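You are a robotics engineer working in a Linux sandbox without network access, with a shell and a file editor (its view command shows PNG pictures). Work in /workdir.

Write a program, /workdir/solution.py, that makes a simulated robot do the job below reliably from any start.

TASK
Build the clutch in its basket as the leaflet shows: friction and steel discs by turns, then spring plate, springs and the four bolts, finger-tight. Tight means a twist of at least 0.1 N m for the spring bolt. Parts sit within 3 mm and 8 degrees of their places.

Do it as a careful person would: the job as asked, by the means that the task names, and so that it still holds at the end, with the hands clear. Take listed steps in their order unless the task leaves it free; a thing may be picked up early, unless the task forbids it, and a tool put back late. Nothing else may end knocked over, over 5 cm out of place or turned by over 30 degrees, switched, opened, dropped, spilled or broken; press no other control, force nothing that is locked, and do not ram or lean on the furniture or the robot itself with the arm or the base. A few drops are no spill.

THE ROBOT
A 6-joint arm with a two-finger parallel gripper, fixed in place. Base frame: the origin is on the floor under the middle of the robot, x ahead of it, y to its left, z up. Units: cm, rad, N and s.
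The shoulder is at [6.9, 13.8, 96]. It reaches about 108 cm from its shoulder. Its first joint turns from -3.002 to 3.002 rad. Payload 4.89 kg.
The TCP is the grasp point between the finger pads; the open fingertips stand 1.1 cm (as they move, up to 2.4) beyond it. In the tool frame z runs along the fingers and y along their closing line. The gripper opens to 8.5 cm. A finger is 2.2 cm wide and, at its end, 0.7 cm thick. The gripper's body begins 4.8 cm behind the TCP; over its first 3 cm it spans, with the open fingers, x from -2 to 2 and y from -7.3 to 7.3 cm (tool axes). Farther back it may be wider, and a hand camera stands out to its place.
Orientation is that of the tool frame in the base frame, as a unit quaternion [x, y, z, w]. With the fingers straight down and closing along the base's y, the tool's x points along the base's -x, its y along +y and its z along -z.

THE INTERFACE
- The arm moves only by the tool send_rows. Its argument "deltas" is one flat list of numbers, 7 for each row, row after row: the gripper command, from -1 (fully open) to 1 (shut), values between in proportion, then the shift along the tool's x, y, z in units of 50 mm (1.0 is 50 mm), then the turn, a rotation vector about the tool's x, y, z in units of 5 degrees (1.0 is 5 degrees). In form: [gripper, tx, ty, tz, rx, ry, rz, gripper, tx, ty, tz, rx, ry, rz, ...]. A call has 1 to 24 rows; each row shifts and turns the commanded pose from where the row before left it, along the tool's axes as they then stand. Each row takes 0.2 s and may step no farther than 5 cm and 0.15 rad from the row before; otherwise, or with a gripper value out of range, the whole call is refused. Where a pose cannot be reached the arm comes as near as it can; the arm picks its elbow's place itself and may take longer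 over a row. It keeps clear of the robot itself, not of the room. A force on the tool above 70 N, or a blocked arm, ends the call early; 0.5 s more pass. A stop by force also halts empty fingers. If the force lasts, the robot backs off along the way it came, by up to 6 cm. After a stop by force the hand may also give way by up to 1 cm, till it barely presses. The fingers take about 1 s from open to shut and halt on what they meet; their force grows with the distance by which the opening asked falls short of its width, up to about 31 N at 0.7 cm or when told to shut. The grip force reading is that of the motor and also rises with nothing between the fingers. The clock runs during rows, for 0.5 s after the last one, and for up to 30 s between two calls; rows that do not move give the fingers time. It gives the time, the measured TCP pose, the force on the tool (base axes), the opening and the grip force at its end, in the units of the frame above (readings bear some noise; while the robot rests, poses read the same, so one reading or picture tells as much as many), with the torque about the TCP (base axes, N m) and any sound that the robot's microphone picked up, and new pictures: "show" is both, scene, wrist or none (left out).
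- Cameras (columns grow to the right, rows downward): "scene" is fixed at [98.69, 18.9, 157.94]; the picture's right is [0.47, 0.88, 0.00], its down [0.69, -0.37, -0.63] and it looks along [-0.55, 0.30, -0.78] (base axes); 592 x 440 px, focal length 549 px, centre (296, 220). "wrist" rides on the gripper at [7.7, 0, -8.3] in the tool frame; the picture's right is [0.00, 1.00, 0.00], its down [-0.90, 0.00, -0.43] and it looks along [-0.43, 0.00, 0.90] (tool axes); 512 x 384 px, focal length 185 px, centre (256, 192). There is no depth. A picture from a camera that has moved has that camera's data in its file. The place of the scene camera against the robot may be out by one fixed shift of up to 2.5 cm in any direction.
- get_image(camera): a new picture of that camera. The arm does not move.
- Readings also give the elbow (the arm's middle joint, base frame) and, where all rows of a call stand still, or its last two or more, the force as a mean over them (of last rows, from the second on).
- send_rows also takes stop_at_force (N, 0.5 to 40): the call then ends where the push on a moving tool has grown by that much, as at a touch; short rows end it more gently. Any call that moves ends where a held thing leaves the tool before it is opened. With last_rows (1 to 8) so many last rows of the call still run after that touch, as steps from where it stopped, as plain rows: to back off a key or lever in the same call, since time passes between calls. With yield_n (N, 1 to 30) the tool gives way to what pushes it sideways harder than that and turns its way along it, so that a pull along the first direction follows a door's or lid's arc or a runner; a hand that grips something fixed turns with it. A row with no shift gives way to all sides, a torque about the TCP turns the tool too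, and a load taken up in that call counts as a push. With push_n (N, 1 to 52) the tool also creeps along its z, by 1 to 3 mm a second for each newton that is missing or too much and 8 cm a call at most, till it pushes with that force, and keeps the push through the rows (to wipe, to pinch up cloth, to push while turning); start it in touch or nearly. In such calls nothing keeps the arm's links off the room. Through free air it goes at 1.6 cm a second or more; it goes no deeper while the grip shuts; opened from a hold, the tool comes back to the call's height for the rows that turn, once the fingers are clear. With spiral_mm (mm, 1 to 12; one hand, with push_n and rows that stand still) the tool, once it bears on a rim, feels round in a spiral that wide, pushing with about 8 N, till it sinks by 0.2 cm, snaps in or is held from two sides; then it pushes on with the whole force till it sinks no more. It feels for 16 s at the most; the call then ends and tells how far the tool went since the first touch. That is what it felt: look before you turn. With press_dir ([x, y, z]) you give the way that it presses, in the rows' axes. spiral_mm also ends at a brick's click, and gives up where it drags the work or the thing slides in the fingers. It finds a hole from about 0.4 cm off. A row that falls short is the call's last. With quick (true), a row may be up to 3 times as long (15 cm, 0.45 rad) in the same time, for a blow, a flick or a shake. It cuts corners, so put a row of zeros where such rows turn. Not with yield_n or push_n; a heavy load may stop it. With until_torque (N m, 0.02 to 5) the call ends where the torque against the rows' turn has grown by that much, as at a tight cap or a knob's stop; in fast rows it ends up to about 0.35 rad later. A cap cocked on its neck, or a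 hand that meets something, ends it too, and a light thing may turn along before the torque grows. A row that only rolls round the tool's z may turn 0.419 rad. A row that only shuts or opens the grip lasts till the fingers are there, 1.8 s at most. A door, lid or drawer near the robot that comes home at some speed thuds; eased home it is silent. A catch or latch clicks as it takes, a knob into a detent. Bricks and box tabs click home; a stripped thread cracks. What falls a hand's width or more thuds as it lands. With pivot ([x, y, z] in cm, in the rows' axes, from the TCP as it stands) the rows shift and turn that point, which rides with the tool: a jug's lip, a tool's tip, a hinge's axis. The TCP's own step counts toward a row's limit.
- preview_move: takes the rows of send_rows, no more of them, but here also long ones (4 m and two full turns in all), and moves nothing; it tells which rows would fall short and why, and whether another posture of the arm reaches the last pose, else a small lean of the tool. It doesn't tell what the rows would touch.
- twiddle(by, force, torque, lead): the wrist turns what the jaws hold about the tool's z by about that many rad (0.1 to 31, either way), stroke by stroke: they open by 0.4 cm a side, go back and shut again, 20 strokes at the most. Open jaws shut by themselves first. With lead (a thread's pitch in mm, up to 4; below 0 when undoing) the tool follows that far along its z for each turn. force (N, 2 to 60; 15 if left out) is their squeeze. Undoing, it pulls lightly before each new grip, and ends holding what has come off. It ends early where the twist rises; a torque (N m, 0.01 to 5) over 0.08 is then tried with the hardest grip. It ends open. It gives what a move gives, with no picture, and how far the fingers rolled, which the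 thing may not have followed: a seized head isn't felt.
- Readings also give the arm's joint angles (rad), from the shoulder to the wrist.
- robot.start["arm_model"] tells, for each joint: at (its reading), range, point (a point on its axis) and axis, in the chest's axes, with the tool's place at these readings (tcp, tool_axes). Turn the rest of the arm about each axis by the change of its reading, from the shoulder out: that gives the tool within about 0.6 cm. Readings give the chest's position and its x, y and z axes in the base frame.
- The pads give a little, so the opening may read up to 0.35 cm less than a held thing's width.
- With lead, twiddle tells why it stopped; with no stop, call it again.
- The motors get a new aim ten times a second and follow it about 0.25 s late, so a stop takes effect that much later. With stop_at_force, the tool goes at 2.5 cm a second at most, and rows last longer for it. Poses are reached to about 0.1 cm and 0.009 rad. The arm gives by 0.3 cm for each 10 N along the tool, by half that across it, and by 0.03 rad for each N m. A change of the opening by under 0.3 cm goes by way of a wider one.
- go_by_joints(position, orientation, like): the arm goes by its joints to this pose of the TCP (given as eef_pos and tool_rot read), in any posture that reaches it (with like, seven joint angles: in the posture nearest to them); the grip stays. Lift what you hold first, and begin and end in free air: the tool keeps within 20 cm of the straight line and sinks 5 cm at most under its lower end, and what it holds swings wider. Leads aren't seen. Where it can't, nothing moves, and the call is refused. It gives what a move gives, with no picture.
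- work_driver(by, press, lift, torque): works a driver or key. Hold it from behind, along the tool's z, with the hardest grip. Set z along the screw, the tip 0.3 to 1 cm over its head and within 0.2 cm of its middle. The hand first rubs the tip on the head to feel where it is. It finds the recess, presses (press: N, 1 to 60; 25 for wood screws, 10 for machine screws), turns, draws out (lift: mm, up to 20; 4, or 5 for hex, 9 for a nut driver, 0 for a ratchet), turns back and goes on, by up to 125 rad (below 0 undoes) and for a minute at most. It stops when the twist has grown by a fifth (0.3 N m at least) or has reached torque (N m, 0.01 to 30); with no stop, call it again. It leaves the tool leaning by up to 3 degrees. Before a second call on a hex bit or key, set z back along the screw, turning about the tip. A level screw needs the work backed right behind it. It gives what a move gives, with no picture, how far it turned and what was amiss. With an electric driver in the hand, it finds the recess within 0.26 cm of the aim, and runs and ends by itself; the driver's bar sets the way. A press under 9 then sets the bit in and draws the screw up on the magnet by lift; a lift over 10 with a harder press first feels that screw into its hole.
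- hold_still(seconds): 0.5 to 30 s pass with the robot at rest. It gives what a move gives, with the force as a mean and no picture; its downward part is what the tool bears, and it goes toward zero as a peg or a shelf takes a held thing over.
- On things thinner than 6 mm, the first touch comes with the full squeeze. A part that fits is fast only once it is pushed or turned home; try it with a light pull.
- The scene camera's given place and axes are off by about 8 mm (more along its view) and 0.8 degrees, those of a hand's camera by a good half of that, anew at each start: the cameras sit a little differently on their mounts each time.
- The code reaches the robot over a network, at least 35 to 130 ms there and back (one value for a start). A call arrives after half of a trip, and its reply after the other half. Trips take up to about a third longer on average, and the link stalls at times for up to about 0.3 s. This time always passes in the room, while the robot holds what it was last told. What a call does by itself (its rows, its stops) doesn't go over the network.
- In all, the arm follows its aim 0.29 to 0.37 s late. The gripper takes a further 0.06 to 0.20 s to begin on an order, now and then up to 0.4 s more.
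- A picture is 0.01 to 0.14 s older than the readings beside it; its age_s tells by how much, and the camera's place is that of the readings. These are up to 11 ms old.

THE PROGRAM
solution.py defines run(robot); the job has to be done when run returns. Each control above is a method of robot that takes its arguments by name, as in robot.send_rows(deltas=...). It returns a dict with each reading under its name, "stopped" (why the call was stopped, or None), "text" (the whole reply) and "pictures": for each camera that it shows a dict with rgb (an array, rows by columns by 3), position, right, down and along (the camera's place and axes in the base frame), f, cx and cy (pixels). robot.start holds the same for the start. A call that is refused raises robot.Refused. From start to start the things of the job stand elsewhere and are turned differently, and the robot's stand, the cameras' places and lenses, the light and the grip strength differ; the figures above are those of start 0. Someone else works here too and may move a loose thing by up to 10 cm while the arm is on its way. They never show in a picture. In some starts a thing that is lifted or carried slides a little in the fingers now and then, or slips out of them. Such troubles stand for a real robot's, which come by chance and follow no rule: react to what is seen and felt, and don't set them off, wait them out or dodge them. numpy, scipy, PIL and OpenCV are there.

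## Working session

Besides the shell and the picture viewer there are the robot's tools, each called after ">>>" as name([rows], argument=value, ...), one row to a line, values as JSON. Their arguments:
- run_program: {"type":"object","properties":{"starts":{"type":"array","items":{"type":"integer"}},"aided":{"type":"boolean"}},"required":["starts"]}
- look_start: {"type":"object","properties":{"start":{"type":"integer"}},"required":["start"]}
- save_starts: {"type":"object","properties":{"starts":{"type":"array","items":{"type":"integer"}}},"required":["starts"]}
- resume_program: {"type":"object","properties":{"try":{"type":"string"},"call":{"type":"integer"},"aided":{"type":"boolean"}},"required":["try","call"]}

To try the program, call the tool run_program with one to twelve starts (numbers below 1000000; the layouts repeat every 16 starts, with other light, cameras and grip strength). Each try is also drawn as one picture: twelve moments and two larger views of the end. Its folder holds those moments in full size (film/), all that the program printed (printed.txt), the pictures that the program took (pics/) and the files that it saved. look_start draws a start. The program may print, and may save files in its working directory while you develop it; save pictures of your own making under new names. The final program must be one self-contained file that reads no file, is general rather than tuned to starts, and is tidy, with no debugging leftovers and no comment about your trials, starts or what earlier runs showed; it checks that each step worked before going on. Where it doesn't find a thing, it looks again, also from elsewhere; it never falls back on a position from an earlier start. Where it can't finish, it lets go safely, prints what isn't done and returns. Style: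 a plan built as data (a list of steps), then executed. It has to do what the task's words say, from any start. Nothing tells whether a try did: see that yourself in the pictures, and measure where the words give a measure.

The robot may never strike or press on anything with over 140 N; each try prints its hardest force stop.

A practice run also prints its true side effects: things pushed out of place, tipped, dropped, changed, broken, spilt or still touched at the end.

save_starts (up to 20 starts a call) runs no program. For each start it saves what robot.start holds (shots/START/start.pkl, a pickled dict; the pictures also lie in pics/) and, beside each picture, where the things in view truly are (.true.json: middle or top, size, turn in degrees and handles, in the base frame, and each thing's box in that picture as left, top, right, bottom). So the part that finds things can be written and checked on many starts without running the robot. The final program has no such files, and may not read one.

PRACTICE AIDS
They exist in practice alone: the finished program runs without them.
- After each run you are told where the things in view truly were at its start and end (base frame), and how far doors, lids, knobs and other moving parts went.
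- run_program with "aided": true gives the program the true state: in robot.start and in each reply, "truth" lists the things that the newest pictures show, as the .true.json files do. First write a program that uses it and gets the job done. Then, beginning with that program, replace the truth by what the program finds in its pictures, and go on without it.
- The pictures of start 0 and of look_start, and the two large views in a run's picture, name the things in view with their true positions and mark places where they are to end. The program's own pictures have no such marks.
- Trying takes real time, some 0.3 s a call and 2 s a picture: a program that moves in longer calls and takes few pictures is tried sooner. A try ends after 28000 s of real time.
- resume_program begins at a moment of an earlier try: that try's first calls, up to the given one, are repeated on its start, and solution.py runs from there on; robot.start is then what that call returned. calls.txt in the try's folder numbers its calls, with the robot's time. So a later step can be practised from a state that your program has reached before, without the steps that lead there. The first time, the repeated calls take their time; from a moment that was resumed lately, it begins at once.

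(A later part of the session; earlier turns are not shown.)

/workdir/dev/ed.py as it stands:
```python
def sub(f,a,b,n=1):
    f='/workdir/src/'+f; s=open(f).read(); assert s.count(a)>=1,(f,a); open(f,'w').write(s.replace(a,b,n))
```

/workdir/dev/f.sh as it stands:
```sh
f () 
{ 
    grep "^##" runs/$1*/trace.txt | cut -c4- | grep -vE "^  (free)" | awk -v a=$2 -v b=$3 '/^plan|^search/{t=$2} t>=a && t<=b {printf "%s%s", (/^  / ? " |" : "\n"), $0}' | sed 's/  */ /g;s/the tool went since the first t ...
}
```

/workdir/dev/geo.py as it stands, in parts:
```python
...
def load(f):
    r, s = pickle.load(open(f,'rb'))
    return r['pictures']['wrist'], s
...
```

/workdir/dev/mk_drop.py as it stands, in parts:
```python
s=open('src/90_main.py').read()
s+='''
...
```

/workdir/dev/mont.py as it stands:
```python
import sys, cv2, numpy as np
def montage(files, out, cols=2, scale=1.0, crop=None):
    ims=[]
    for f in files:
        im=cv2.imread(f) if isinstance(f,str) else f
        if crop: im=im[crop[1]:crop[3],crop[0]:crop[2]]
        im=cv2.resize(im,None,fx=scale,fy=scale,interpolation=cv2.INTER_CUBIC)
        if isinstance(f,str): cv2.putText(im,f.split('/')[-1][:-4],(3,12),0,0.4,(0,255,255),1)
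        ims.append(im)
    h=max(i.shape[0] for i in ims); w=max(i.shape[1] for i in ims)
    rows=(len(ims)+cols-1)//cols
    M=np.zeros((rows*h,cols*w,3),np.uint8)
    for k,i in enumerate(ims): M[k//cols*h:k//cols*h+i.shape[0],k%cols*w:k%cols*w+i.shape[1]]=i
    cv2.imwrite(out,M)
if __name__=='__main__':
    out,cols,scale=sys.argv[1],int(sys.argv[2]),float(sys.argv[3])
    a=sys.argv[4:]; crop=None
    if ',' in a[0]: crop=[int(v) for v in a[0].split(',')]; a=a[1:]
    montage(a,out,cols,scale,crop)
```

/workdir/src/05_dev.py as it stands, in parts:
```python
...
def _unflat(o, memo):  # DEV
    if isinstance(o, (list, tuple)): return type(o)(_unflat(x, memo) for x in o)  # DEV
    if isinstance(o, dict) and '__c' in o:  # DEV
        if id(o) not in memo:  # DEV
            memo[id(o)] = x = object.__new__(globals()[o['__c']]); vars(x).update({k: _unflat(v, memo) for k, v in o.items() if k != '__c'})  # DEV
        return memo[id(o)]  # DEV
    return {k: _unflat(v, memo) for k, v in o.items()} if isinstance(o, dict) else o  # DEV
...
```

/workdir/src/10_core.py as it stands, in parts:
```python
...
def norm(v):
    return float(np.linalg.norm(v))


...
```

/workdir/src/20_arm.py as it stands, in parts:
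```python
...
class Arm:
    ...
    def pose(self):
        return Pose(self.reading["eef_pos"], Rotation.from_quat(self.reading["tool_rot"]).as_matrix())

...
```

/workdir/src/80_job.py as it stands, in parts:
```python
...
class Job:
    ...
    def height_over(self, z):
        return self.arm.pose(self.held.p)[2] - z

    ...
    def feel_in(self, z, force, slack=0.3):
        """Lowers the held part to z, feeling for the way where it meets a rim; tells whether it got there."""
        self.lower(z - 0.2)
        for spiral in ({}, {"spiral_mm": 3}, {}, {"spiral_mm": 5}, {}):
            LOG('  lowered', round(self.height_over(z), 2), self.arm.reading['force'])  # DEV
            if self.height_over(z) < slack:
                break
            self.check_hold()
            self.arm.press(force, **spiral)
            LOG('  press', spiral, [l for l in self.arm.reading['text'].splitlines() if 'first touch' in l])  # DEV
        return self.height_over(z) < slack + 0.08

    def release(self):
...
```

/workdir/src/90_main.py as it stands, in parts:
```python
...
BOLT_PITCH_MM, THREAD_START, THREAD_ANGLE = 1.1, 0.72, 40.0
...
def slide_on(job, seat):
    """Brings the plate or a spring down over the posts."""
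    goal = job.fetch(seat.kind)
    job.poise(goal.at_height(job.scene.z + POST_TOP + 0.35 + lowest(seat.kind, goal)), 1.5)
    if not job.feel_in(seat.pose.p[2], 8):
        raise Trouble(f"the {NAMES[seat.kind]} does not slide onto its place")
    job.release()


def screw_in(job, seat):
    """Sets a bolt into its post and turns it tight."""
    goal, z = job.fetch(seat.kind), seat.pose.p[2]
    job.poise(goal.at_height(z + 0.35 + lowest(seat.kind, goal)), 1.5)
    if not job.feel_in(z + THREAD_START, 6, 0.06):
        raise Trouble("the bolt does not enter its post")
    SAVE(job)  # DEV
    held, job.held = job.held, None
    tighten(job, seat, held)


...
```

```bash
cd /workdir && awk '$1=="send" && $2>565 && $2<650 || ($1=="##" && p) || ($1=="picture" && p) {print} {if ($1=="send") p=($2>565 && $2<650)}' runs/036_start92/trace.txt | cut -c1-170 | head -40; ls runs/036_start92 | head; ls runs/036_start92/pics | head -3
```

```text
send 565.6 [38.68 48.65 81.45] [38.78, 48.68, 81.35] [0.3, 0.4, 0.6] 2.13 2.13  
picture 70 565.6
##   free 1.2 0.07 0.88
##   refit bolt [-0.02  0.02  0.  ] tilt 0 0.0 share 0.88 1.05
## plan 565.6 bolt [ -4.5 -24.4   1.2] basket 0.0 w 1.33 lean 0 0 tilt 0 []
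send 568.5 [38.66 48.67 81.45] [38.76, 48.66, 81.36] [0.3, 0.5, 0.5] 2.9299999999999997 2.92  
send 570.9 [38.66 48.67 78.02] [38.66, 48.68, 78.0] [-0.2, -0.8, -0.6] 2.9299999999999997 2.92  
send 572.2 [38.66 48.67 78.02] [38.66, 48.68, 77.99] [-0.2, -0.4, -0.4] 0.0 1.31  
##   took [-0.    0.01 -0.03] 1.31
send 573.6 [38.66 48.67 80.02] [38.64, 48.67, 80.03] [0.7, 0.1, -0.4] 0.0 1.31  
send 576.8 [44.99 74.93 88.04] [45.02, 74.94, 88.05] [1.0, -0.8, -0.1] 0.0 1.31  
picture 71 576.8
##   in hand [ 0.12 -0.   -0.  ] [-0.  0.  0.] 0.73 1.31
send 578.4 [44.99 75.05 86.54] [45.0, 75.09, 86.63] [-0.4, -0.1, -0.5] 0.0 1.31  
send 580.0 [44.99 75.05 85.42] [44.88, 75.02, 85.68] [-2.4, -1.0, -6.1] 0.0 1.21 stopped in row 5: the force on the tool changed by as much as was asked; the commanded po
##   lowered -0.03 [-2.4, -1.0, -6.1]
##   twiddle 600.8 [45.01, 75.08, 85.86] 3.316 2 the grip shut on nothing None
## trouble: the fingers have lost the bolt's head
send 602.1 [45.01 75.08 85.86] [45.01, 75.08, 85.86] [1.2, 0.1, -0.4] 2.0 1.98  
send 603.5 [45.01 75.08 87.86] [45.02, 75.09, 87.79] [-0.6, -0.2, -0.2] 2.0 1.98  
send 604.4 [45.01 75.08 87.86] [45.02, 75.08, 87.82] [-1.4, 1.2, 0.6] 2.0 1.98  
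send 606.0 [45.99 80.66 87.04] [46.03, 80.67, 87.04] [0.5, -0.1, 0.8] 2.0 1.98  
picture 72 606.0
##   looks 0.0 97
send 608.6 [18.23 75.6  88.04] [18.25, 75.7, 88.09] [-0.5, -0.4, -1.3] 8.5 8.45  
picture 73 608.6
send 611.0 [24.2  62.08 88.04] [24.08, 62.16, 88.09] [-0.1, -0.4, 0.6] 8.5 8.45  
picture 74 611.0
send 614.7 [44.69 70.38 88.04] [44.76, 70.41, 88.05] [0.7, -0.8, -0.5] 8.5 8.45  
picture 75 614.7
send 617.3 [43.77 57.84 88.04] [43.8, 57.92, 88.02] [-0.6, 0.2, -0.1] 8.5 8.45  
picture 76 617.3
send 619.8 [53.24 57.7  88.04] [53.28, 57.71, 88.07] [0.6, 0.0, -0.4] 8.5 8.45  
picture 77 619.8
send 622.2 [45.66 70.57 88.04] [45.73, 70.66, 88.04] [0.5, 0.8, 0.9] 8.5 8.45  
picture 78 622.2
send 624.6 [64.79 63.44 88.04] [64.8, 63.5, 88.1] [-0.7, -0.1, 0.3] 8.5 8.45  
picture 79 624.6
send 627.8 [71.32 71.28 88.04] [71.34, 71.34, 88.08] [0.3, -0.4, 0.4] 8.5 8.45  
picture 80 627.8
calls.txt
film.png
printed.txt
solution.py
state_00027.3.pkl
state_00094.1.pkl
state_00132.5.pkl
state_00172.4.pkl
state_00207.0.pkl
state_00244.9.pklls: cannot access 'runs/036_start92/pics': No such file or directory
```

```bash
cd /workdir && python3 - <<'E'
import json
for s in range(16):
    t=json.load(open(f'shots/{s}/pics/000_scene.true.json'))['things']
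    print(s,[(x['name'][:10],x['centre'],x['yaw']) for x in t if 'holder' in x['name'] or 'leaflet' in x['name']])
E
. dev/f.sh; f 038_start101 350 760 420
```

```text
0 []
1 []
2 []
3 []
4 []
5 []
6 []
7 []
8 []
9 []
10 []
11 []
12 []
13 []
14 []
15 []

plan 368.8 plate [-18.9 0.2 1.9] basket 1.9 w 2.2 | refit plate [-0.03 -0.01 0. ] tilt 0 0.0 share 0.87 0.98
plan 373.9 plate [-18.9 0.2 1.9] basket 1.9 w 2.2 | took [0.05 0.01 0.01] 2.21 | in hand [ 0.01 0.1 -0.05] [ 0. -0.3 0.4] 0.82 2.21 | lowered 1.42 [0.4, -0.4, 0.2] | press {} [] | lowered 0.85 [-0.1, 0.8, -1.2] | press {'sp': 3} [': [0.0, 0.08, -0.01]'] | lowered -0.09 [-0.1, 0.3, 0.6] | looks 1.0 97 | stack -0.03
plan 408.0 spring [ 4.4 -9.2 3.1] basket 0.1 w 1.65 | refit spring [-0. 0.02 0.01] tilt 0 0.0 share 0.79 0.87
plan 414.8 spring [ 4.4 -9.2 3.2] basket 0.1 w 1.65 | took [-0.05 0.01 0.03] 1.69 | in hand [-0.08 0. 0. ] [0. 0. 0.] 0.69 1.69 | lowered 0.03 [0.4, 0.1, 0.8] | looks 1.0 97
plan 435.3 spring [ -2.5 -12.6 3.1] basket 0.1 w 1.65 | refit spring [-0.02 0.02 0. ] tilt 0 0.0 share 0.81 0.93
plan 443.4 spring [ -2.5 -12.6 3.1] basket 0.1 w 1.65 | took [0.08 0.06 0.07] 1.69 | in hand [0.09 0. 0. ] [0. 0. 0.] 0.62 1.69 | lowered 2.35 [-0.5, -0.6, -0.2] | press {} [] | lowered 1.72 [-2.1, -0.7, -0.8] | press {'sp': 3} [': [-0.11, -0.06, -0.92]'] | lowered -0.01 [0.1, 0.5, -0.4] | looks 1.0 97
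plan 465.3 spring [ 8.5 -12.4 3.2] basket 0.1 w 1.65 | refit spring [ 0.03 0.01 -0.01] tilt 0 0.0 share 0.85 1.02
plan 473.3 spring [ 8.5 -12.4 3.2] basket 0.1 w 1.65 | took [ 0.05 0.03 -0.06] 1.65 | in hand [-0.17 0. 0. ] [0. 0. 0.] 0.82 1.65 | lowered 1.74 [0.0, 0.6, -0.8] | press {} [] | lowered 0.99 [2.1, 2.0, 1.2] | press {'sp': 3} [': [0.0, 0.21, -0.02]'] | lowered -0.02 [0.6, 0.0, 0.4] | looks 1.0 97
plan 503.7 spring [-16.1 -14.5 2.7] basket 0.1 w 1.65 | refit spring [0.02 0.02 0.01] tilt 0 0.0 share 0.82 0.96
plan 511.8 spring [-16.1 -14.4 2.7] basket 0.1 w 1.65 | took [-0.02 0.03 0.08] 1.65 | in hand [ 0.1 -0. 0. ] [ 0. -0. -0.] 0.91 1.65 | lowered 0.05 [0.1, 0.1, 0.4] | looks 1.0 97
plan 530.5 bolt [ -1.5 -20.3 1.9] basket 0.2 w 1.33 | refit bolt [0. 0. 0.01] tilt 0 0.0 share 0.02 0.2
trouble: the bolt is not where it was | looks 0.0 97
search 573.4 {'friction': 0, 'steel': 0, 'plate': 0, 'spring': 0, 'bolt': 3} []
search 596.8 {'friction': 0, 'steel': 0, 'plate': 0, 'spring': 0, 'bolt': 4} []
plan 596.8 bolt [ -5.7 -24.4 1.2] basket 0.0 w 1.33 | refit bolt [-0.03 0.03 -0.01] tilt 0 0.0 share 0.9 1.09
plan 614.4 bolt [ -5.7 -24.4 1.2] basket 0.0 w 1.33 | took [ 0.04 -0.05 0.04] 1.19 | in hand [ 0.14 -0. 0. ] [-0. 0. 0.] 0.88 1.19 | lowered 0.22 [-1.5, 1.1, -0.1] | press {} [] | lowered -0.01 [-2.5, 0.3, -0.8] | tw 697.3 [44.9, 74.81, 85.4] 19.024 7 | tw 758.4 [44.89, 74.75, 85.25] 15.708 6 | tw 794.3 [44.91, 74.81, 85.13] 4.328 4 TQ | snug 32.6 1.35 [0.14, 0.24] | tight 0.235 0.09 | looks 1.0 97
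```

```bash
cd /workdir && cat > dev/t_hold.py <<'E'
import sys; sys.path.insert(0,'dev')
from lib import *
for r in sorted(sum((glob.glob('runs/'+p+'*') for p in sys.argv[1:]),[])):
    out=[]
    for f in sorted(glob.glob(r+'/state_*')):
        job=_unflat(pickle.load(open(f,'rb')),{})
        h=[(*x.p[:2].round(1).tolist(),round(math.degrees(x.yaw))) for x in job.scene.holders]
        if not out or out[-1][1]!=h: out.append((float(f[-11:-4]),h))
    print(r[5:],out)
E
python3 dev/t_hold.py 038 034_start85; awk '$1=="send" && $2>473 && $2<545 {print}' runs/038_start101/trace.txt | cut -c1-130
```

```text
send 473.3 [51.66 60.58 81.61] [51.58, 60.57, 81.58] [0.7, 0.1, -0.5] 2.55 2.58  
send 476.1 [51.69 60.59 81.61] [51.74, 60.6, 81.38] [-0.5, 0.2, -0.9] 3.3499999999999996 3.41  
send 477.8 [51.74 60.6  79.34] [51.75, 60.6, 79.37] [-0.3, 0.2, 0.0] 3.3499999999999996 3.41  
send 478.9 [51.7  60.59 79.48] [51.74, 60.61, 79.61] [-0.4, 0.1, 0.0] 3.3499999999999996 3.41  
send 480.2 [51.7  60.59 79.48] [51.74, 60.62, 79.51] [0.1, 0.5, 0.1] 0.0 1.65  
send 481.5 [51.7  60.59 81.48] [51.6, 60.6, 81.62] [0.3, -1.1, -0.2] 0.0 1.65  
send 485.2 [41.3  71.14 87.66] [41.38, 71.16, 87.93] [-0.2, -0.4, 0.9] 0.0 1.65  
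send 486.7 [41.18 71.02 86.16] [41.16, 70.98, 86.06] [0.6, -0.9, -0.2] 0.0 1.65  
send 488.5 [41.18 71.02 83.21] [41.13, 70.99, 85.05] [0.0, 0.6, -0.8] 0.0 1.65 stopped in row 6: the force on the tool changed by 
send 489.8 [41.13 70.99 85.05] [41.11, 71.01, 84.3] [2.1, 2.0, 1.2] 0.0 1.65  
send 499.8 [41.11 71.01 84.3 ] [41.14, 71.26, 83.29] [0.6, 0.0, 0.4] 0.0 1.65 stopped in row 3: it sank and bears again, or is hel
send 500.9 [41.14 71.26 83.29] [41.14, 71.26, 83.29] [-0.3, -0.7, 0.8] 2.3 2.29  
send 502.1 [41.14 71.26 86.29] [41.14, 71.26, 86.3] [-0.4, 0.4, 0.4] 2.3 2.29  
send 503.7 [45.17 75.56 86.99] [45.15, 75.52, 86.85] [-0.9, 0.1, -0.7] 2.3 2.29  
send 506.4 [35.15 64.39 82.49] [35.14, 64.43, 82.46] [-0.5, 0.4, 0.3] 2.55 2.6  
send 509.1 [18.11 64.39 82.49] [18.05, 64.48, 82.32] [0.0, 0.1, 0.9] 2.55 2.6  
send 511.8 [27.02 58.51 81.41] [27.07, 58.62, 81.38] [0.8, 0.1, 0.0] 2.55 2.6  
send 513.2 [27.04 58.53 81.41] [27.08, 58.63, 81.26] [-0.6, -0.2, -0.4] 3.3499999999999996 3.37  
send 514.3 [27.01 58.46 81.51] [27.01, 58.57, 81.36] [1.0, 0.5, 0.8] 3.3499999999999996 3.4  
send 516.2 [27.01 58.46 79.18] [27.02, 58.56, 79.15] [-0.6, 0.7, -0.2] 3.3499999999999996 3.36  
send 517.7 [27.01 58.46 79.18] [27.02, 58.56, 79.15] [0.1, 0.6, 0.5] 0.0 1.65  
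send 519.0 [27.01 58.46 81.18] [26.96, 58.51, 81.11] [0.1, 0.1, 0.6] 0.0 1.65  
send 521.9 [44.97 71.17 87.79] [44.91, 71.25, 87.64] [-1.0, -0.7, 0.5] 0.0 1.65  
send 523.4 [44.9  71.24 86.29] [44.89, 71.27, 86.22] [-0.3, 0.7, 0.8] 0.0 1.65  
send 526.6 [44.9  71.24 83.31] [44.86, 71.25, 83.49] [0.1, 0.1, 0.4] 0.0 1.65 stopped in row 12: the force on the tool changed by 
send 527.7 [44.86 71.25 83.49] [44.86, 71.25, 83.48] [0.1, -0.7, -0.7] 2.3 2.32  
send 529.0 [44.86 71.25 86.49] [44.79, 71.3, 86.43] [0.0, 0.1, 0.2] 2.3 2.36  
send 530.5 [40.6  75.03 86.99] [40.49, 75.16, 86.95] [-0.5, 1.2, 0.4] 2.3 2.36  
send 533.3 [32.3  58.45 82.49] [32.35, 58.48, 82.5] [-0.5, 0.5, -0.2] 2.13 2.06  
send 536.0 [50.26 58.45 82.49] [50.31, 58.6, 82.64] [-0.5, -0.4, 0.6] 2.13 2.06  
send 538.7 [41.67 52.66 81.41] [41.65, 52.55, 81.3] [-0.4, 0.6, 0.6] 2.13 2.06  
send 539.9 [41.67 52.66 81.41] [41.65, 52.55, 81.31] [0.8, -0.3, -0.3] 2.76 2.8  
send 541.2 [41.67 52.66 83.41] [41.76, 52.7, 83.45] [0.2, -0.1, 0.6] 2.76 2.8  
send 542.3 [41.67 52.66 87.29] [41.75, 52.82, 87.29] [-0.3, -0.1, -0.4] 2.76 2.8  
send 544.8 [44.6  80.82 86.99] [44.56, 80.92, 87.11] [0.0, 0.5, 0.3] 2.76 2.8  Traceback (most recent call last):
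  File "/workdir/dev/t_hold.py", line 6, in <module>
    job=_unflat(pickle.load(open(f,'rb')),{})
        ^^^^^^^
NameError: name '_unflat' is not defined
```

View /workdir/runs/038_start101/film.png

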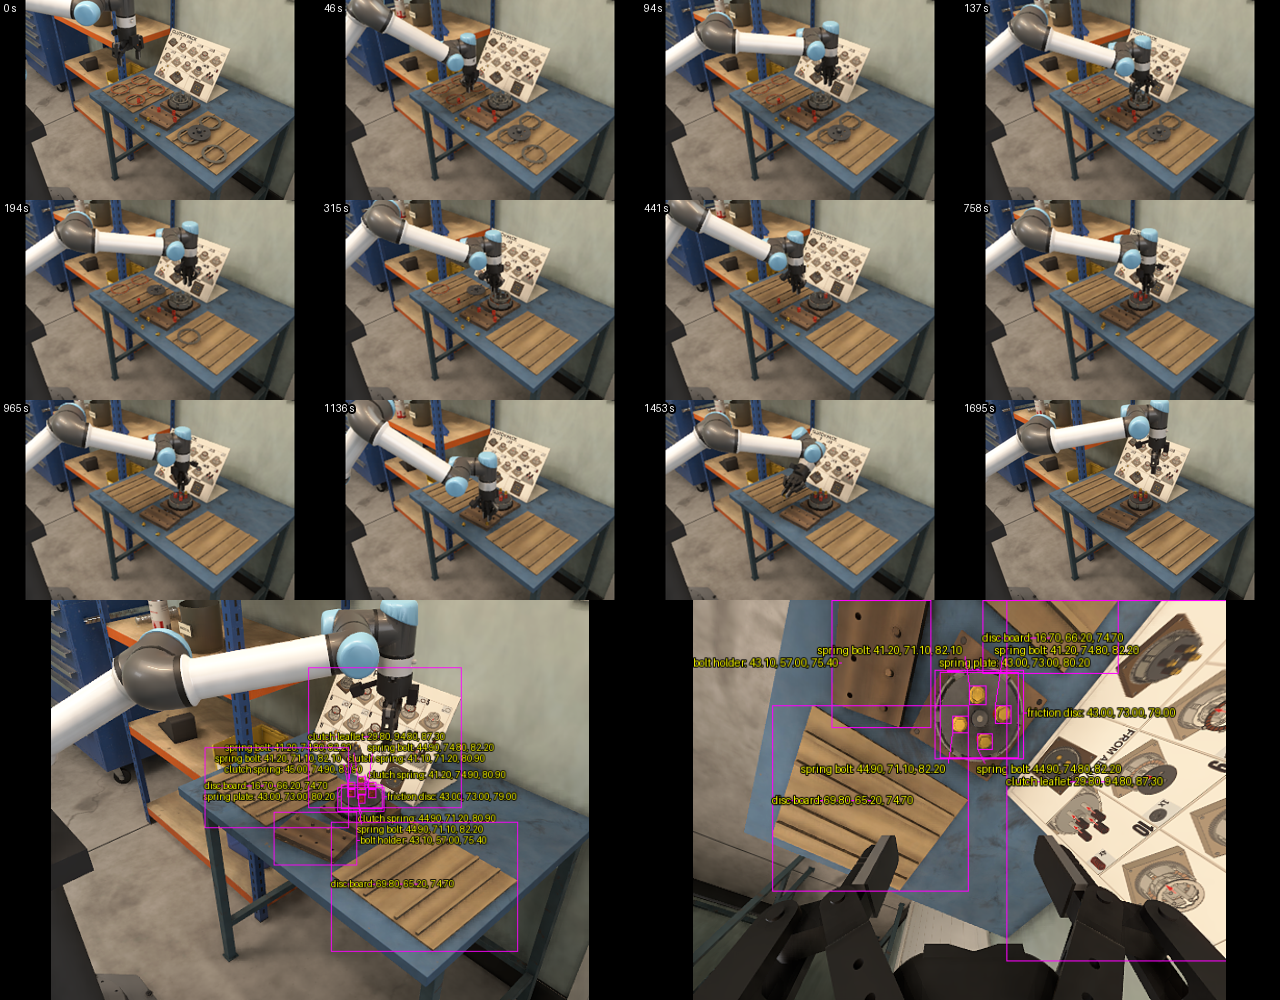

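```bash
cd /workdir && python3 - <<'E'
exec(open('dev/ed.py').read())
sub('80_job.py','''feeling for the way where it meets a rim; tells whether it got there."""''','''feeling for the way where it meets a rim; gives the height that is left."""''')
sub('80_job.py','        return self.height_over(z) < slack + 0.08\n','        return self.height_over(z)\n')
sub('90_main.py','    if not job.feel_in(seat.pose.p[2], 8):','    if job.feel_in(seat.pose.p[2], 8) > 0.38:')
sub('90_main.py','''    if not job.feel_in(z + THREAD_START, 6, 0.06):
''','''    left = job.feel_in(z + THREAD_START, 6, 0.06)
    if left > 0.28 or norm((job.arm.pose(job.held.p) - seat.pose.p)[:2]) > 0.55:
''')
E
grep -n "feel_in" src/*.py; cat src/30_rings.py src/35_basket.py src/45_flat.py
```

```text
src/80_job.py:205:    def feel_in(self, z, force, slack=0.3):
src/80_job.py:231:            self.feel_in(goal.pose.p[2], 4, 0.25)
src/90_main.py:76:    if job.feel_in(seat.pose.p[2], 8) > 0.38:
src/90_main.py:85:    left = job.feel_in(z + THREAD_START, 6, 0.06)


# ---------------------------------------------------------------- fitting outlines to edges

class Outline:
    """Points on a thing's upper edges, with level normals that point out of the (maybe bright) material."""

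    def __init__(self, *pieces, bright=False):
        self.bright = bright
        self.points = np.vstack([p for p, _ in pieces])
        self.normals = np.vstack([n for _, n in pieces])


def circle(radius, angles, z=0.0, hole=False, centre=(0, 0)):
    out = heading(angles)
    return radius * out + [*centre, z], -out if hole else out


def rectangle(half_x, half_y, z=0.0, spacing=0.6):
    points, normals = [], []
    for k, (near, far) in enumerate([(half_x, half_y), (half_y, half_x)] * 2):
        along = np.arange(0.3 - far, far - 0.2, spacing)[:, None]
        points.append(near * heading(k * PI / 2) + along * heading((k + 1) * PI / 2) + z * UP)
        normals.append(np.tile(heading(k * PI / 2), (len(along), 1)))
    return np.vstack(points), np.vstack(normals)


def repeated(count, offsets_deg):
    return np.radians(np.add.outer(np.arange(count) * 360 / count, offsets_deg)).ravel()


class Edges:
    """The picture's edges nearest to an outline. Edges with a side face below them are left out."""

    def __init__(self, view, outline, pose, reach, hidden=None):
        points, normals = pose(outline.points), outline.normals @ pose.R.T
        sight = points - view.pose.p
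        pixels = view.project(points)
        along = unit(view.project(points + 0.02 * np.cross(pose.axis, normals)) - pixels)
        across = along[:, ::-1] * [1, -1]
        offsets = np.arange(-reach - 1.5, reach + 1.6, 0.5)
        lines = pixels[:, None] + offsets[:, None] * across[:, None]
        facing = np.sum(unit(sight) * normals, 1)
        keep = (facing > -0.12) & (sight @ view.pose.axis > 2) & view.sees(lines).all(1)
        if hidden is not None:
            keep &= ~hidden(view, points)
        self.view, self.expected = view, int(keep.sum())
        profile = view.sample(view.rgb, lines, cv2.INTER_CUBIC)
        profile = profile + 1.5 * (profile - profile.mean(2, keepdims=True))
        change = profile[:, 3:] + profile[:, 2:-1] - profile[:, 1:-2] - profile[:, :-3]
        slope = np.linalg.norm(change, axis=2)
        if outline.bright:
            outward = np.sign(np.sum((view.project(points + 0.02 * normals) - pixels) * across, 1))
            slope = np.maximum(-outward[:, None] * change.sum(2) / math.sqrt(3), 0)
        middles = offsets[:-3] + 0.75
        crest = (slope[:, 1:-1] >= slope[:, :-2]) & (slope[:, 1:-1] >= slope[:, 2:])
        merit = crest * np.sqrt(slope[:, 1:-1]) * np.exp(-0.5 * (middles[1:-1] / reach) ** 2)
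        best, rows = merit.argmax(1) + 1, np.arange(len(points))
        before, top, after = (slope[rows, best + k] for k in (-1, 0, 1))
        shift = middles[best] + 0.25 * (before - after) / np.minimum(before - 2 * top + after, -1e-6)
        keep &= (merit.max(1) > 0) & (top > 12)
        self.points, self.across = outline.points[keep], across[keep]
        self.targets = (pixels + shift[:, None] * across)[keep]
        self.weights = np.sqrt(np.minimum(top[keep] / 60, 1.0))

    def misses(self, pose, camera=None):
        return np.sum((self.view.project(pose(self.points), camera) - self.targets) * self.across, 1)


def solve(residuals, size, scale=0.4, rounds=25):
    """Robust least squares from zero, by damped and reweighted Gauss-Newton steps."""
    def cost(r):
        return np.log1p((r / scale) ** 2).sum()

    x, damping = np.zeros(size), 1e-3
    r = residuals(x)
    for _ in range(rounds):
        slopes = np.array([residuals(x + step) - r for step in 1e-4 * np.eye(size)]) / 1e-4
        weighted = slopes / (1 + (r / scale) ** 2)
        curve = weighted @ slopes.T
        for _ in range(6):
            step = -np.linalg.solve(curve + damping * np.diag(np.diag(curve)) + 1e-9 * np.eye(size), weighted @ r)
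            trial = residuals(x + step)
            if cost(trial) <= cost(r):
                break
            damping *= 10
        else:
            break
        gain, x, r, damping = cost(r) - cost(trial), x + step, trial, damping / 4
        if gain < 2e-4 * cost(r):
            break
    return x


def fit_outline(views, outline, pose, spread, reaches=(4, 3, 2, 1.5), hidden=None):
    """Refines a pose; `spread` is its doubt in x, y, z and about them. Also gives the share of edges met."""
    spread, prior = np.array(spread, float), pose
    for reach in reaches:
        found = [Edges(view, outline, pose, reach, hidden) for view in views]
        so_far = np.r_[pose.p - prior.p, rotvec_of(pose.R @ prior.R.T)]

        def residuals(x):
            trial = pose.nudged(x * spread)
            pull = 0.05 * (so_far / spread + x)
            return np.concatenate([e.weights * e.misses(trial) for e in found] + [np.tile(pull, 16)])

        pose = pose.nudged(solve(residuals, 6, 0.25 * reach) * spread)
    met = sum(int((np.abs(e.misses(pose)) < 0.6).sum()) for e in found)
    return pose, met / max(sum(e.expected for e in found), 0.15 * len(outline.points))


# ---------------------------------------------------------------- discs (origin: middle of the top face)

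DISC_RADIUS, DISC_BORE, TOOTH_RADIUS = 5.2, 4.09, 3.89
THICKNESS = {"friction": 0.3, "steel": 0.2, "plate": 0.5}
PITCH = {"friction": PI / 3, "steel": PI / 6, "plate": PI / 2}
OUTLINES = {
    "friction": Outline(circle(5.24, repeated(6, [11, 19, 23, 26, 34, 37, 41, 49])),
                        circle(4.15, repeated(24, [5, 10]), hole=True)),
    "steel": Outline(circle(DISC_RADIUS, repeated(60, [0])),
                     circle(DISC_BORE, repeated(12, [-2, 2]), hole=True),
                     circle(TOOTH_RADIUS, repeated(12, [13, 17]), hole=True)),
    "plain": Outline(circle(DISC_RADIUS, repeated(72, [0]))),
}


def ring_scores(view, grid, z):
    """How well a friction disc and a steel disc fit at each cell of the grid, from 0 to 1."""
    pad = int(6.5 / grid.step) + 1
    wide = Grid(grid.point(grid.n // 2, grid.n // 2, z), (grid.n // 2 + pad + 0.5) * grid.step, grid.step)
    rgb, seen = wide.rectify(view, z)
    red, yellow = chroma(cv2.GaussianBlur(rgb, (0, 0), 0.2 / grid.step))
    scores = {}
    for kind, feature in (("friction", red), ("steel", -np.hypot(red, yellow))):
        image, total = np.where(seen, feature, np.nan), 0.0
        for direction in heading(np.arange(24) * PI / 12):
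            corners = np.rint(np.outer([3.3, 4.62, 6.0], direction[:2]) / grid.step).astype(int) + pad
            inside, band, outside = (image[y:y + grid.n, x:x + grid.n] for x, y in corners)
            total = total + np.clip(np.nan_to_num(band - np.maximum(inside, outside)), -0.1, 0.2)
        scores[kind] = total / (24 * 0.2)
    return scores


def peaks(score, grid, z, least, apart, most):
    """The best cells of a score as (value, point), best first."""
    score, found = np.array(score, np.float32), []
    while len(found) < most and score.max() >= least:
        row, column = np.unravel_index(score.argmax(), score.shape)
        found.append((float(score[row, column]), grid.point(column, row, z)))
        cv2.circle(score, (int(column), int(row)), int(apart / grid.step), -1e9, -1)
    return found


def spot_ring(view, kind, near, half):
    """The best place for a level disc near a point, as (score, point)."""
    grid = Grid(near, half, 0.15)
    score = cv2.GaussianBlur(ring_scores(view, grid, near[2])[kind], (0, 0), 1.5)
    return peaks(score, grid, near[2], -9, 1, 1)[0]


def harmonic(views, pose, order, radii, measure, side=0):
    """Phase of a pattern that repeats `order` times round a disc; `measure` maps colours at the radii to a value."""
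    angles, total = np.arange(720) * PI / 360, 0j
    window = np.ones(720 // order)
    for view in views:
        points = pose(np.multiply.outer(radii, heading(angles)))
        pixels = view.project(points)
        away = np.sum(unit(points[0] - view.pose.p) * unit(points[0] - pose.p), 1)
        seen = view.sees(pixels).all(0) & (side * away > -0.25)
        value = measure(*view.sample(view.rgb, pixels)) * seen

        def smooth(v):
            return np.convolve(np.tile(v, 3), window, "same")[720:1440] / len(window)

        ripple = value - smooth(value)
        ripple = ripple / (smooth(np.abs(ripple)) + 0.3 * np.abs(ripple[seen]).mean() + 1e-6) if seen.any() else ripple
        total += np.sum(ripple * (smooth(seen) > 0.99) * np.exp(1j * order * angles))
    return np.angle(total) / order


def disc_turn(views, kind, pose, known=False):
    """The disc's pose with its x axis on a tab or on a gap between teeth."""
    if kind == "steel":
        return pose.spun(harmonic(views, pose, 12, [3.98, 4.5], lambda a, b: np.linalg.norm(a - b, axis=1), -1))
    if not known:
        pose = pose.spun(harmonic(views, pose, 6, [5.55], lambda a: -np.hypot(*chroma(a))))
    return pose.spun(harmonic(views, pose, 24, [4.4, 4.6, 4.8], lambda *c: -chroma(sum(c) / 3)[0]))


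def fit_disc(views, kind, pose, spread=(0.5, 0.5, 0.3, 0.1, 0.1), known=False, hidden=None):
    """The disc's pose and the share of its edges that were met."""
    spread = (*spread, 1e-5)
    first = OUTLINES["plain" if kind == "steel" and not known else kind]
    pose, _ = fit_outline(views, first, pose, spread, (5, 4, 3), hidden)
    pose = disc_turn(views, kind, pose, known)
    pose, share = fit_outline(views, OUTLINES[kind], pose, spread, (2.5, 2, 1.5), hidden)
    return disc_turn(views, kind, pose, True), share


def calibrate(views, discs):
    """Finds how the hand camera really sits, from level discs seen in several views.

    Updates the views and gives the correction and the height of the discs' underside."""
    fix, height = views[0].fix, np.median([pose.p[2] - THICKNESS[kind] for kind, pose in discs])
    places = np.array([pose.p[:2] for _, pose in discs])
    yaws = [pose.yaw for _, pose in discs]

    def unpack(x):
        moved = places + x[7:].reshape(-1, 2)
        poses = [level([*xy, height + x[6] + THICKNESS[kind]], yaw) for xy, yaw, (kind, _) in zip(moved, yaws, discs)]
        return fix.nudged(x[:6] * [1, 1, 1, 0.03, 0.03, 0.03]), poses

    size = 7 + places.size
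    for reach in (0, 3, 2, 2, 1.5):
        poses = unpack(np.zeros(size))[1]
        sightings = []
        for k, ((kind, _), pose) in enumerate(zip(discs, poses)):
            for view in views:
                if reach:
                    sightings.append((k, view, Edges(view, OUTLINES[kind], pose, reach)))
                elif view.sees(view.project(pose.p[None]))[0]:
                    score, point = spot_ring(view, kind, pose.p, 2.5)
                    if score > 0.55:
                        sightings.append((k, view, view.project(point)))

        def residuals(x):
            trial, moved = unpack(x)
            cameras = {id(view): view.given @ trial for view in views}
            return np.concatenate([0.1 * x] + [
                seen.weights * seen.misses(moved[k], cameras[id(view)]) if reach else
                view.project(moved[k].p, cameras[id(view)]) - seen for k, view, seen in sightings])

        x = solve(residuals, size, 0.25 * reach or 2.0)
        fix, poses = unpack(x)
        places, height = places + x[7:].reshape(-1, 2), height + x[6]
        for view in views:
            view.fix = fix
        yaws = [disc_turn(views, kind, pose).yaw for (kind, _), pose in zip(discs, poses)]
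    return fix, height, [(kind, level(pose.p, yaw)) for (kind, _), pose, yaw in zip(discs, poses, yaws)]


def rings_at(view, grid, z):
    """The level discs that a picture shows at a height, as (score, kind, point)."""
    scores = ring_scores(view, grid, z)
    return [(score, kind, point) for kind in scores for score, point in peaks(scores[kind], grid, z, 0.45, 5, 4)]


def first_sight(view, grid, z):
    """The level discs at about this height, as (kind, pose), set to the height that their size tells."""
    heights = z + (view.pose.p[2] - z) * np.array([0, -0.08, 0.08, -0.16, 0.16])
    rings = max((rings_at(view, grid, h) for h in heights), key=lambda found: sum(ring[0] for ring in found))
    for _ in range(2):
        if len({kind for _, kind, _ in rings}) < 2:
            return []
        fits = [fit_outline([view], OUTLINES["plain"], level(point), (5, 5, 8, 1e-5, 1e-5, 1e-5), (3, 2, 2, 1.5))
                for _, _, point in rings]
        rings = rings_at(view, grid, np.median([pose.p[2] for pose, _ in sorted(fits, key=lambda fit: -fit[1])[:5]]))
    return [(kind, level(point)) for _, kind, point in rings]


# ---------------------------------------------------------------- the basket (origin: on the bench under its axis)

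RAIL_TOP, BASE_TOP, FLOOR, HUB_TOP, WALL_TOP, POST_TOP = 1.4, 1.95, 3.4, 5.2, 5.6, 8.2
POSTS = 2.6 * heading(PI / 4 + np.arange(4) * PI / 2)
OUTLINES["posts"] = Outline(*[circle(radius, repeated(12, [0]), POST_TOP, radius < 0.4, post[:2])
                              for post in POSTS for radius in (0.31, 0.5)], bright=True)
OUTLINES["basket"] = Outline(circle(3.27, repeated(48, [0]), HUB_TOP, hole=True),
                             (OUTLINES["posts"].points, OUTLINES["posts"].normals), bright=True)


def log_grey(rgb):
    return np.log(np.maximum(rgb.mean(-1), 0) + 6.0)


def post_scores(view, grid, z):
    """How much each cell looks like the top of a post: a bright ring round a dark hole."""
    rgb, seen = grid.rectify(view, z)
    grey = cv2.GaussianBlur(log_grey(rgb), (0, 0), 0.05 / grid.step)
    pad = int(0.5 / grid.step) + 1
    padded = np.pad(grey, pad, "edge")
    corners = np.rint(heading(np.arange(12) * PI / 6)[:, :2] * 0.41 / grid.step).astype(int) + pad
    rises = [np.clip(padded[y:y + grid.n, x:x + grid.n] - grey, -0.2, 0.4) for x, y in corners]
    return seen * np.sort(rises, 0)[:8].mean(0) / 0.4


def spot_basket(views, near, half, bench):
    """The likeliest pose of the four posts, as (score, pose)."""
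    grid = Grid(near, half + 3, 0.1)
    score = sum(cv2.dilate(np.maximum(post_scores(view, grid, bench + POST_TOP), 0), np.ones((3, 3))) for view in views)
    best, size = (-1.0, None), grid.n - 60
    for yaw in np.arange(0, PI / 2, 0.04):
        corners = np.rint(level([0, 0, 0], yaw)(POSTS)[:, :2] / grid.step).astype(int) + 30
        four = np.sqrt([score[y:y + size, x:x + size] for x, y in corners]).mean(0) ** 2 / len(views)
        row, column = np.unravel_index(four.argmax(), four.shape)
        if four[row, column] > best[0]:
            best = float(four[row, column]), level(grid.point(column + 30, row + 30, bench), yaw)
    return best


def fit_basket(views, pose):
    """The basket's pose, with its x axis on a slot, and the share of its edges that were met."""
    pose, share = fit_outline(views, OUTLINES["basket"], pose, (0.3, 0.3, 0.1, 1e-5, 1e-5, 0.1), (2, 1.5, 1.2, 1))
    slot = pose.yaw + harmonic(views, pose.raised(WALL_TOP), 6, [5.55], lambda rgb: -log_grey(rgb))
    return min((pose, pose.spun(PI / 2)), key=lambda p: abs(wrap(p.yaw - slot, PI / 3))), share


def grey_gains(views, basket):
    """Gains of red, green and blue that make the basket's bare metal grey."""
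    points = basket(np.multiply.outer([1.5, 2.5, 3.5, 4.5], heading(np.arange(36) * PI / 18)) + FLOOR * UP)
    colours = np.vstack([v.sample(v.rgb, v.project(points))[v.sees(v.project(points))] for v in views])
    return np.median(colours[:, 1:2] / np.maximum(colours, 1), 0).astype(np.float32)


# ---------------------------------------------------------------- the spring plate, the boards and the holder

HOLE_RADIUS = 0.6
OUTLINES["plate"] = Outline(circle(DISC_RADIUS, repeated(48, [0])),
                            *[circle(HOLE_RADIUS, repeated(12, [0]), 0.0, True, post[:2]) for post in POSTS])
BOARD, HOLDER = (14.5, 14.5, 0.0, 0.6), (8.8, 5.0, 0.0, 1.9)
SLOT_OFFSET, RAIL_OFFSET = 7.2, 2.8
HOLDER_PLACES = (-6.9, -2.3, 2.3, 6.9)


def greyness(warmth):
    return np.exp(-((warmth + 0.05) / 0.11) ** 2)


def brownness(warmth):
    return np.clip((warmth - 0.28) / 0.15, 0, 1)


def mosaic(views, grid, z, feature, steep=4):
    """A feature of the colours, laid on the plane at height z and averaged over the views, favouring steep ones."""
    total, count = 0.0, 1e-3
    for view in views:
        rgb, seen = grid.rectify(view, z, cv2.GaussianBlur(view.rgb, (0, 0), 0.8))
        weight = seen * np.maximum(-unit(grid.points(z) - view.pose.p)[..., 2], 0) ** steep
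        total, count = total + weight * feature(sum(chroma(rgb)) / 2), count + weight
    return (total / count).astype(np.float32)


def correlate(image, grid, *terms):
    """At each cell, a weighted sum of the image's means over sets of offsets."""
    size = int(max(np.abs(offsets[:, :2]).max() for _, offsets in terms) / grid.step) + 1
    kernel = np.zeros((2 * size + 1,) * 2, np.float32)
    for weight, offsets in terms:
        cells = np.rint(offsets[:, :2] / grid.step).astype(int) + size
        np.add.at(kernel, (cells[:, 1], cells[:, 0]), weight / len(offsets))
    return cv2.filter2D(image, -1, kernel, borderType=cv2.BORDER_CONSTANT)


def plate_scores(views, grid, z):
    grey = mosaic(views, grid, z, greyness)
    inside = np.multiply.outer([1.5, 3.4, 3.8, 4.4], heading(repeated(36, [0]))).reshape(-1, 3)
    return correlate(grey, grid, (1, inside), (-1, 6.2 * heading(repeated(48, [0]))))


def fit_plate(views, pose, spread=(0.5, 0.5, 0.4, 0.15, 0.15), known=False, hidden=None):
    """The plate's pose, with its holes where the basket has its posts, and the share of its edges that were met."""
    if not known:
        pose, _ = fit_outline(views, OUTLINES["plain"], pose, (*spread, 1e-5), (10, 7, 5, 3), hidden)
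        pose = pose.spun(harmonic(views, pose, 4, [2.4, 2.8], lambda a, b: log_grey(a + b)))
    return fit_outline(views, OUTLINES["plate"], pose, (*spread, 0.1), (4, 3, 2, 1.5), hidden)


def fit_box(views, box, pose):
    outline = Outline(rectangle(box[0], box[1], box[3]))
    return fit_outline(views, outline, pose, (0.5, 0.5, 1e-5, 1e-5, 1e-5, 0.05), (5, 3, 2))[0]


def find_boxes(views, grid, bench, box, count):
    """The poses of wooden slabs of this size on the bench."""
    wood = mosaic(views, grid, bench + box[3], lambda warmth: np.clip(warmth / 0.2, -1, 0.5))
    points, normals = rectangle(box[0], box[1], spacing=grid.step)
    yaws = np.arange(0, PI / 2 if box[0] == box[1] else PI, 0.5 / box[0])
    scores = np.array([correlate(wood, grid, (1, spun(points - 0.6 * normals)), (-1, spun(points + 0.6 * normals)))
                       for spun in (level([0, 0, 0], yaw) for yaw in yaws)])
    found = []
    for _, point in peaks(scores.max(0), grid, bench, 0.6, 1.5 * box[1], count):
        column, row = np.rint(grid.cell(point)).astype(int)
        found.append(fit_box(views, box, level(point, yaws[scores[:, row, column].argmax()])))
    return found
```

```bash
cd /workdir && cat src/55_stock.py src/60_survey.py
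```

```text
# ---------------------------------------------------------------- finding the loose parts

STOCK = {"friction": 4, "steel": 3, "plate": 1, "spring": 4, "bolt": 4}
NAMES = {"friction": "friction disc", "steel": "steel disc", "plate": "spring plate", "spring": "spring",
         "bolt": "bolt"}
DISCS, FLAT, SMALL = ("friction", "steel"), ("plate", "friction", "steel"), ("spring", "bolt")
RESTS = {"spring": (0.0, PI / 2, PI), "bolt": (0.0, 1.05, 1.92, PI)}


def blots_of(scene, views, part, in_hand=False):
    """The pictures' patches of a small part's colour, without those of the other known parts."""
    blots = [Blots(view, part.kind, None if in_hand else scene.hider(part, part.pose.p)) for view in views]
    for other in scene.loose + scene.fitted:
        if other is not part and other.kind == part.kind:
            for b in blots:
                b.strike(other.pose, part.pose)
    return blots


def supported(scene, kind, pose):
    """A small part's pose, set onto what it seems to stand on."""
    solids = scene.fixtures() + [solid for part in scene.loose if part.kind not in SMALL for solid in part.solids()]
    solids, rises, found = [solid for solid in solids if solid.gaps(pose.p) < 3], np.arange(-0.4, 0.41, 0.02), []
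    for rim in map(pose, rims(kind)):
        feet = rim[rim[:, 2] < rim[:, 2].min() + 0.03]
        points = 0.75 * feet + 0.25 * feet.mean(0) + rises[:, None, None] * UP
        sunk = np.any([np.zeros(len(rises))] + [(solid.gaps(points) < 0).any(1) for solid in solids], 0)
        if sunk[0] and not sunk[-1]:
            found.append(rises[sunk][-1] + 0.01)
    return pose.raised(max(found, default=0.0))


def afloat(scene, kind, pose, gap=0.6):
    """Whether nothing is near enough to bear a part in this pose."""
    points = pose(Part(kind, pose).points())
    return min(solid.gaps(points).min() for solid in scene.solids()) > gap


def at_rest(scene, kind, pose):
    """The pose, set exactly to the way such a part rests where it nearly is so."""
    if kind in SMALL:
        tilt = min(RESTS[kind], key=lambda rest: abs(rest - pose.tilt))
        if abs(tilt - pose.tilt) > 0.33:
            return pose
        tilt = 0.0 if kind == "spring" and tilt == PI else tilt
        return supported(scene, kind, level(pose.p, bearing(pose.axis)).pitched(tilt))
    for floor in (RAIL_TOP, BOARD[3], 0.0):
        z = scene.z + floor + THICKNESS[kind]
        if pose.tilt < 0.05 and abs(pose.p[2] - z) < (0.2 if kind in DISCS else 0.1):
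            return level(pose.p, pose.yaw).at_height(z)
    return pose


def refit(scene, views, part):
    """A loose part's pose from close pictures, and whether the last of them shows it there."""
    kind, fixed = part.kind, [1e-5] * 6
    if kind in SMALL:
        blots = blots_of(scene, views, part)
        pose, share = fit_blots(blots, part.pose)
        if share < 0.65 or part.pose.tilt > 0.3:
            pose, share = max((pose, share + 0.02), fit_afresh(blots, pose.p), key=lambda fit: fit[1])
        LOG('  free', round(math.degrees(pose.tilt), 1), (at_rest(scene, kind, pose).p - pose.p).round(2)[2], round(share, 2))  # DEV
        pose = at_rest(scene, kind, pose)
        pose = fit_blots(blots, pose, (1, 1, *fixed[:4]), (0.3,), np.eye(3))[0]
        last = fit_blots(blots[-1:], pose, fixed, (0.3,))[1] + 0.2
    else:
        hidden = scene.hider(part, part.pose.p)
        pose, share = fit_flat(views, kind, part.pose, (0.5, 0.5, 0.2, 0.05, 0.05), hidden=hidden)
        last = fit_outline(views[-1:], OUTLINES[kind], pose, fixed, (1.5,), hidden)[1] + 0.1
        pose = at_rest(scene, kind, pose)
    LOG('  refit', kind, (pose.p - part.pose.p).round(2), 'tilt', round(math.degrees(part.pose.tilt)), round(math.degrees(pose.tilt), 1), 'share', round(share, 2), round(last, 2))  # DEV
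    return pose, min(share, last) > 0.42


def fit_flat(views, kind, pose, spread, known=False, hidden=None):
    if kind == "plate":
        return fit_plate(views, pose, spread, known, hidden)
    return fit_disc(views, kind, pose, spread, known, hidden)


def level_leads(scene, views, kind, heights):
    """Poses in which the pictures suggest a level disc or plate, best first."""
    grid, leads = Grid(scene.frame([0, -8, 0]), 50, 0.33), []
    points = grid.points(0)
    allowed = scene.contains(points.reshape(-1, 3)).reshape(grid.n, grid.n)
    off_axis = np.linalg.norm((points - scene.frame.p)[..., :2], axis=2)
    for height in heights:
        z = scene.z + height
        if kind == "plate":
            score = plate_scores(views, grid, z)
        else:
            score = np.sort([ring_scores(view, grid, z)[kind] for view in views], 0)[-3:].mean(0)
        leads += peaks(score * allowed * (off_axis > 8 * (height < WALL_TOP)), grid, z, 0.25, 3, STOCK[kind] + 2)
    return [level(point) for _, point in sorted(leads, key=lambda lead: -lead[0])]


def leaning_leads(scene, views, kind):
    """Poses round the basket in which the pictures suggest a tilted disc or plate, best first."""
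    grid, pad, layers = Grid(scene.frame([0, -8, 0]), 27, 0.4), 16, 22
    heights = scene.z + 1.5 + grid.step * np.arange(-pad, layers + pad)
    volume = np.array([mosaic(views, grid, z, brownness if kind == "friction" else greyness, 1) for z in heights])
    centres = np.array([grid.points(z)[pad:-pad, pad:-pad] for z in heights[pad:-pad]])
    allowed = scene.frame.inv()(centres)[..., 1] < 11.5
    for part in scene.loose:
        allowed &= np.linalg.norm((centres - part.pose.p)[..., :2], axis=-1) > 4
    bands = [(0.5, 2.8), (0.5, 4.5), (-1, 6.1)] if kind == "plate" else [(-0.5, 3.3), (1, 4.62), (-0.5, 6.0)]
    size, leads = grid.n - 2 * pad, []
    for tilt in np.arange(0.2, 1.5, 0.2):
        borne = allowed & (centres[..., 2] > scene.z + DISC_RADIUS * math.sin(tilt) - 0.5)
        for yaw in np.linspace(0, 2 * PI, int(28 * math.sin(tilt)) + 1, endpoint=False):
            pose = level([0, 0, 0], yaw).pitched(tilt)
            score = borne * sum(weight * volume[z:z + layers, y:y + size, x:x + size] for weight, radius in bands
                                for x, y, z in np.rint(pose(radius * RIM) / grid.step).astype(int) + pad)
            leads.append((score.max(), pose.moved(centres.reshape(-1, 3)[score.argmax()])))
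    return [pose for _, pose in sorted(leads, key=lambda lead: -lead[0])]


def colour_match(views, kind, pose, hidden):
    """How clearly the colour of a disc or plate in this pose ends at its rim, from 0 to 1."""
    feature, full = (brownness, 0.3) if kind == "friction" else (greyness, 0.7)
    means = []
    for radius in (4.65, 5.9):
        points, warmths = pose(radius * heading(repeated(48, [0]))), []
        for view in views:
            pixels = view.project(points)
            warmths.extend(sum(chroma(view.sample(view.rgb, pixels)))[view.sees(pixels) & ~hidden(view, points)] / 2)
        means.append(feature(np.array(warmths)).sum() / max(len(warmths), 20))
    return float(np.clip((means[0] - means[1]) / full, 0, 1))


def find_flat(scene, views, kind, leads, least):
    """Adds the missing discs or plate of one kind to the scene where fits from these leads bear them out."""
    def is_new(pose):
        return (all(norm(pose.p - part.pose.p) > 2.5 for part in scene.loose_of(kind))
                and all(norm(pose.p - part.pose.p) > 0.6 for part in scene.fitted))

    fits = []
    for lead in list(filter(is_new, leads))[:24]:
        near, hidden = sorted(views, key=lambda view: norm(view.pose.p - lead.p))[:5], scene.hider(None, lead.p)
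        pose, share = fit_flat(near, kind, lead, (0.6, 0.6, 0.5, 0.2, 0.2), hidden=hidden)
        fits.append((pose, share * colour_match(near, kind, pose, hidden)))
        TRACE('flat', kind, scene.frame.inv()(lead.p).round(1), round(math.degrees(lead.tilt)), scene.frame.inv()(fits[-1][0].p).round(2), round(math.degrees(fits[-1][0].tilt)), round(fits[-1][1], 2))  # DEV
    for pose, merit in sorted(fits, key=lambda fit: -fit[1]):
        if merit > least and scene.missing(kind) and is_new(pose) and not afloat(scene, kind, pose, 1.2):
            scene.loose.append(Part(kind, at_rest(scene, kind, pose)))


def find_furniture(scene, views):
    """Finds the boards and the holder, keeping what was known if the pictures show fewer."""
    grid = Grid(scene.frame([0, -8, 0]), 50, 0.4)
    for known, box, count, period in ((scene.boards, BOARD, 2, PI / 2), (scene.holders, HOLDER, 1, PI)):
        found = find_boxes(views, grid, scene.z, box, count)
        if len(found) >= len(known):
            known[:] = [scene.aligned(pose, period) for pose in found]


def take_stock(scene, views):
    """Finds all that stands on the bench anew."""
    find_furniture(scene, views)
    scene.loose = []
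    for kind in filter(scene.missing, FLAT):
        find_flat(scene, views, kind, level_leads(scene, views, kind, [RAIL_TOP + THICKNESS[kind]]), 0.5)
    for kind in filter(scene.missing, FLAT):
        leads = level_leads(scene, views, kind, [0.5, 1.8, 2.8, 4.2, 5.9, 7.2, 8.5])[:12]
        find_flat(scene, views, kind, leads + leaning_leads(scene, views, kind), 0.37)
    for kind in filter(scene.missing, SMALL):
        fitted = [part.pose for part in scene.fitted if part.kind == kind]
        heights = scene.z + np.arange(0.7, 10.0 if scene.fitted else 4.3, 0.3)
        found = find_small(views, kind, heights, scene.contains, fitted, scene.hider(None, scene.frame.p, 60))
        found = sorted((fit for fit in found if not afloat(scene, kind, fit[0])), key=lambda fit: -fit[1])
        TRACE('small', kind, [(p.p.round(1), round(math.degrees(p.tilt)), round(q, 2)) for p, q in found])  # DEV
        scene.loose += [Part(kind, at_rest(scene, kind, pose)) for pose, _ in found[:scene.missing(kind)]]


# ---------------------------------------------------------------- finding the work

def layout(discs, shoulder):
    """A frame between the two stocks of discs, with x towards the steel ones and y away from the robot."""
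    friction, steel = (np.mean([pose.p for k, pose in discs if k == kind], 0) for kind in ("friction", "steel"))
    frame = level((friction + steel) / 2, bearing(steel - friction))
    return frame if frame.R[:, 1] @ (frame.p - shoulder) > 0 else frame.spun(PI)


def glance(arm, frame, x, y, height, yaw=0.0, lean=0.0):
    """A hand picture of a point of the frame's plane; at yaw 0 the camera is on the robot's side."""
    goal = arm.viewpoint(frame([x, y, 0]), frame.p[2] + height, frame.yaw - PI / 2 + yaw, lean)
    arm.go(*arm.route(goal, frame.p[2] + 12.5), rest=2, show="wrist")
    return arm.picture()


def find_stock(arm):
    """A first hand picture of the discs, with the discs in it."""
    shoulder, view = arm.reach.shoulder, arm.picture("scene")
    z = shoulder[2] - 20
    discs = first_sight(view, Grid(view.on_plane(view.centre, z), 70, 0.3), z)
    frames = [layout(discs, shoulder)] if len({kind for kind, _ in discs}) == 2 else []
    frames += [level(shoulder + 60 * heading(angle) - 20 * UP, angle - PI / 2) for angle in (0.0, 0.5, 1.0, -0.5, -1.0)]
    for frame in frames:
        view = glance(arm, frame, 0, 0, 25, 0, 0.1)
        discs = first_sight(view, Grid(frame.p, 55, 0.3), frame.p[2])
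        if len(discs) >= 4 and len({kind for kind, _ in discs}) == 2:
            return view, discs
    raise Trouble("the discs are not to be seen")


# Where the hand camera looks first: x, y, height, yaw and lean in the frame between the discs.
SURVEY = [(-12, 0, 13.5, -1.3, 0.5), (0, 7, 12.5, -1.5, 0.0), (-6, -11, 13.5, -0.3, 0.0), (8, -12, 13.5, 0.4, 0.0),
          (0, 7, 12.5, 1.4, 0.0), (14, 0, 12.5, 0.7, -0.3), (27, 6, 14.5, 0.0, 0.0)]


def survey(arm):
    """Calibrates the hand camera and finds the basket. Gives the scene and the pictures."""
    first, discs = find_stock(arm)
    frame = layout(discs, arm.reach.shoulder)
    views = [first] + [glance(arm, frame, *place) for place in SURVEY]
    arm.fix, height, discs = calibrate(views, discs)
    bench = height - RAIL_TOP
    for yaw in (0.0, -1.0, 1.0):
        near = sorted(views, key=lambda view: norm(view.pose.p - frame([0, 9, 20])))[:4]
        basket, share = fit_basket(views, spot_basket(near, frame([0, 5, 0]), 16, bench)[1])
        LOG('basket', basket.p.round(2), round(math.degrees(basket.yaw), 2), round(share, 2), 'bench', round(bench, 2), 'fix', arm.fix.p.round(2))  # DEV
        if share > 0.45:
            break
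        views.append(glance(arm, frame, 0, 7, 14, yaw))
    else:
        raise Trouble("the basket is not to be seen")
    arm.gains = grey_gains(near, basket)
    for view in views:
        view.rgb = view.rgb * arm.gains
    return Scene(basket, arm.reach.shoulder), views
```

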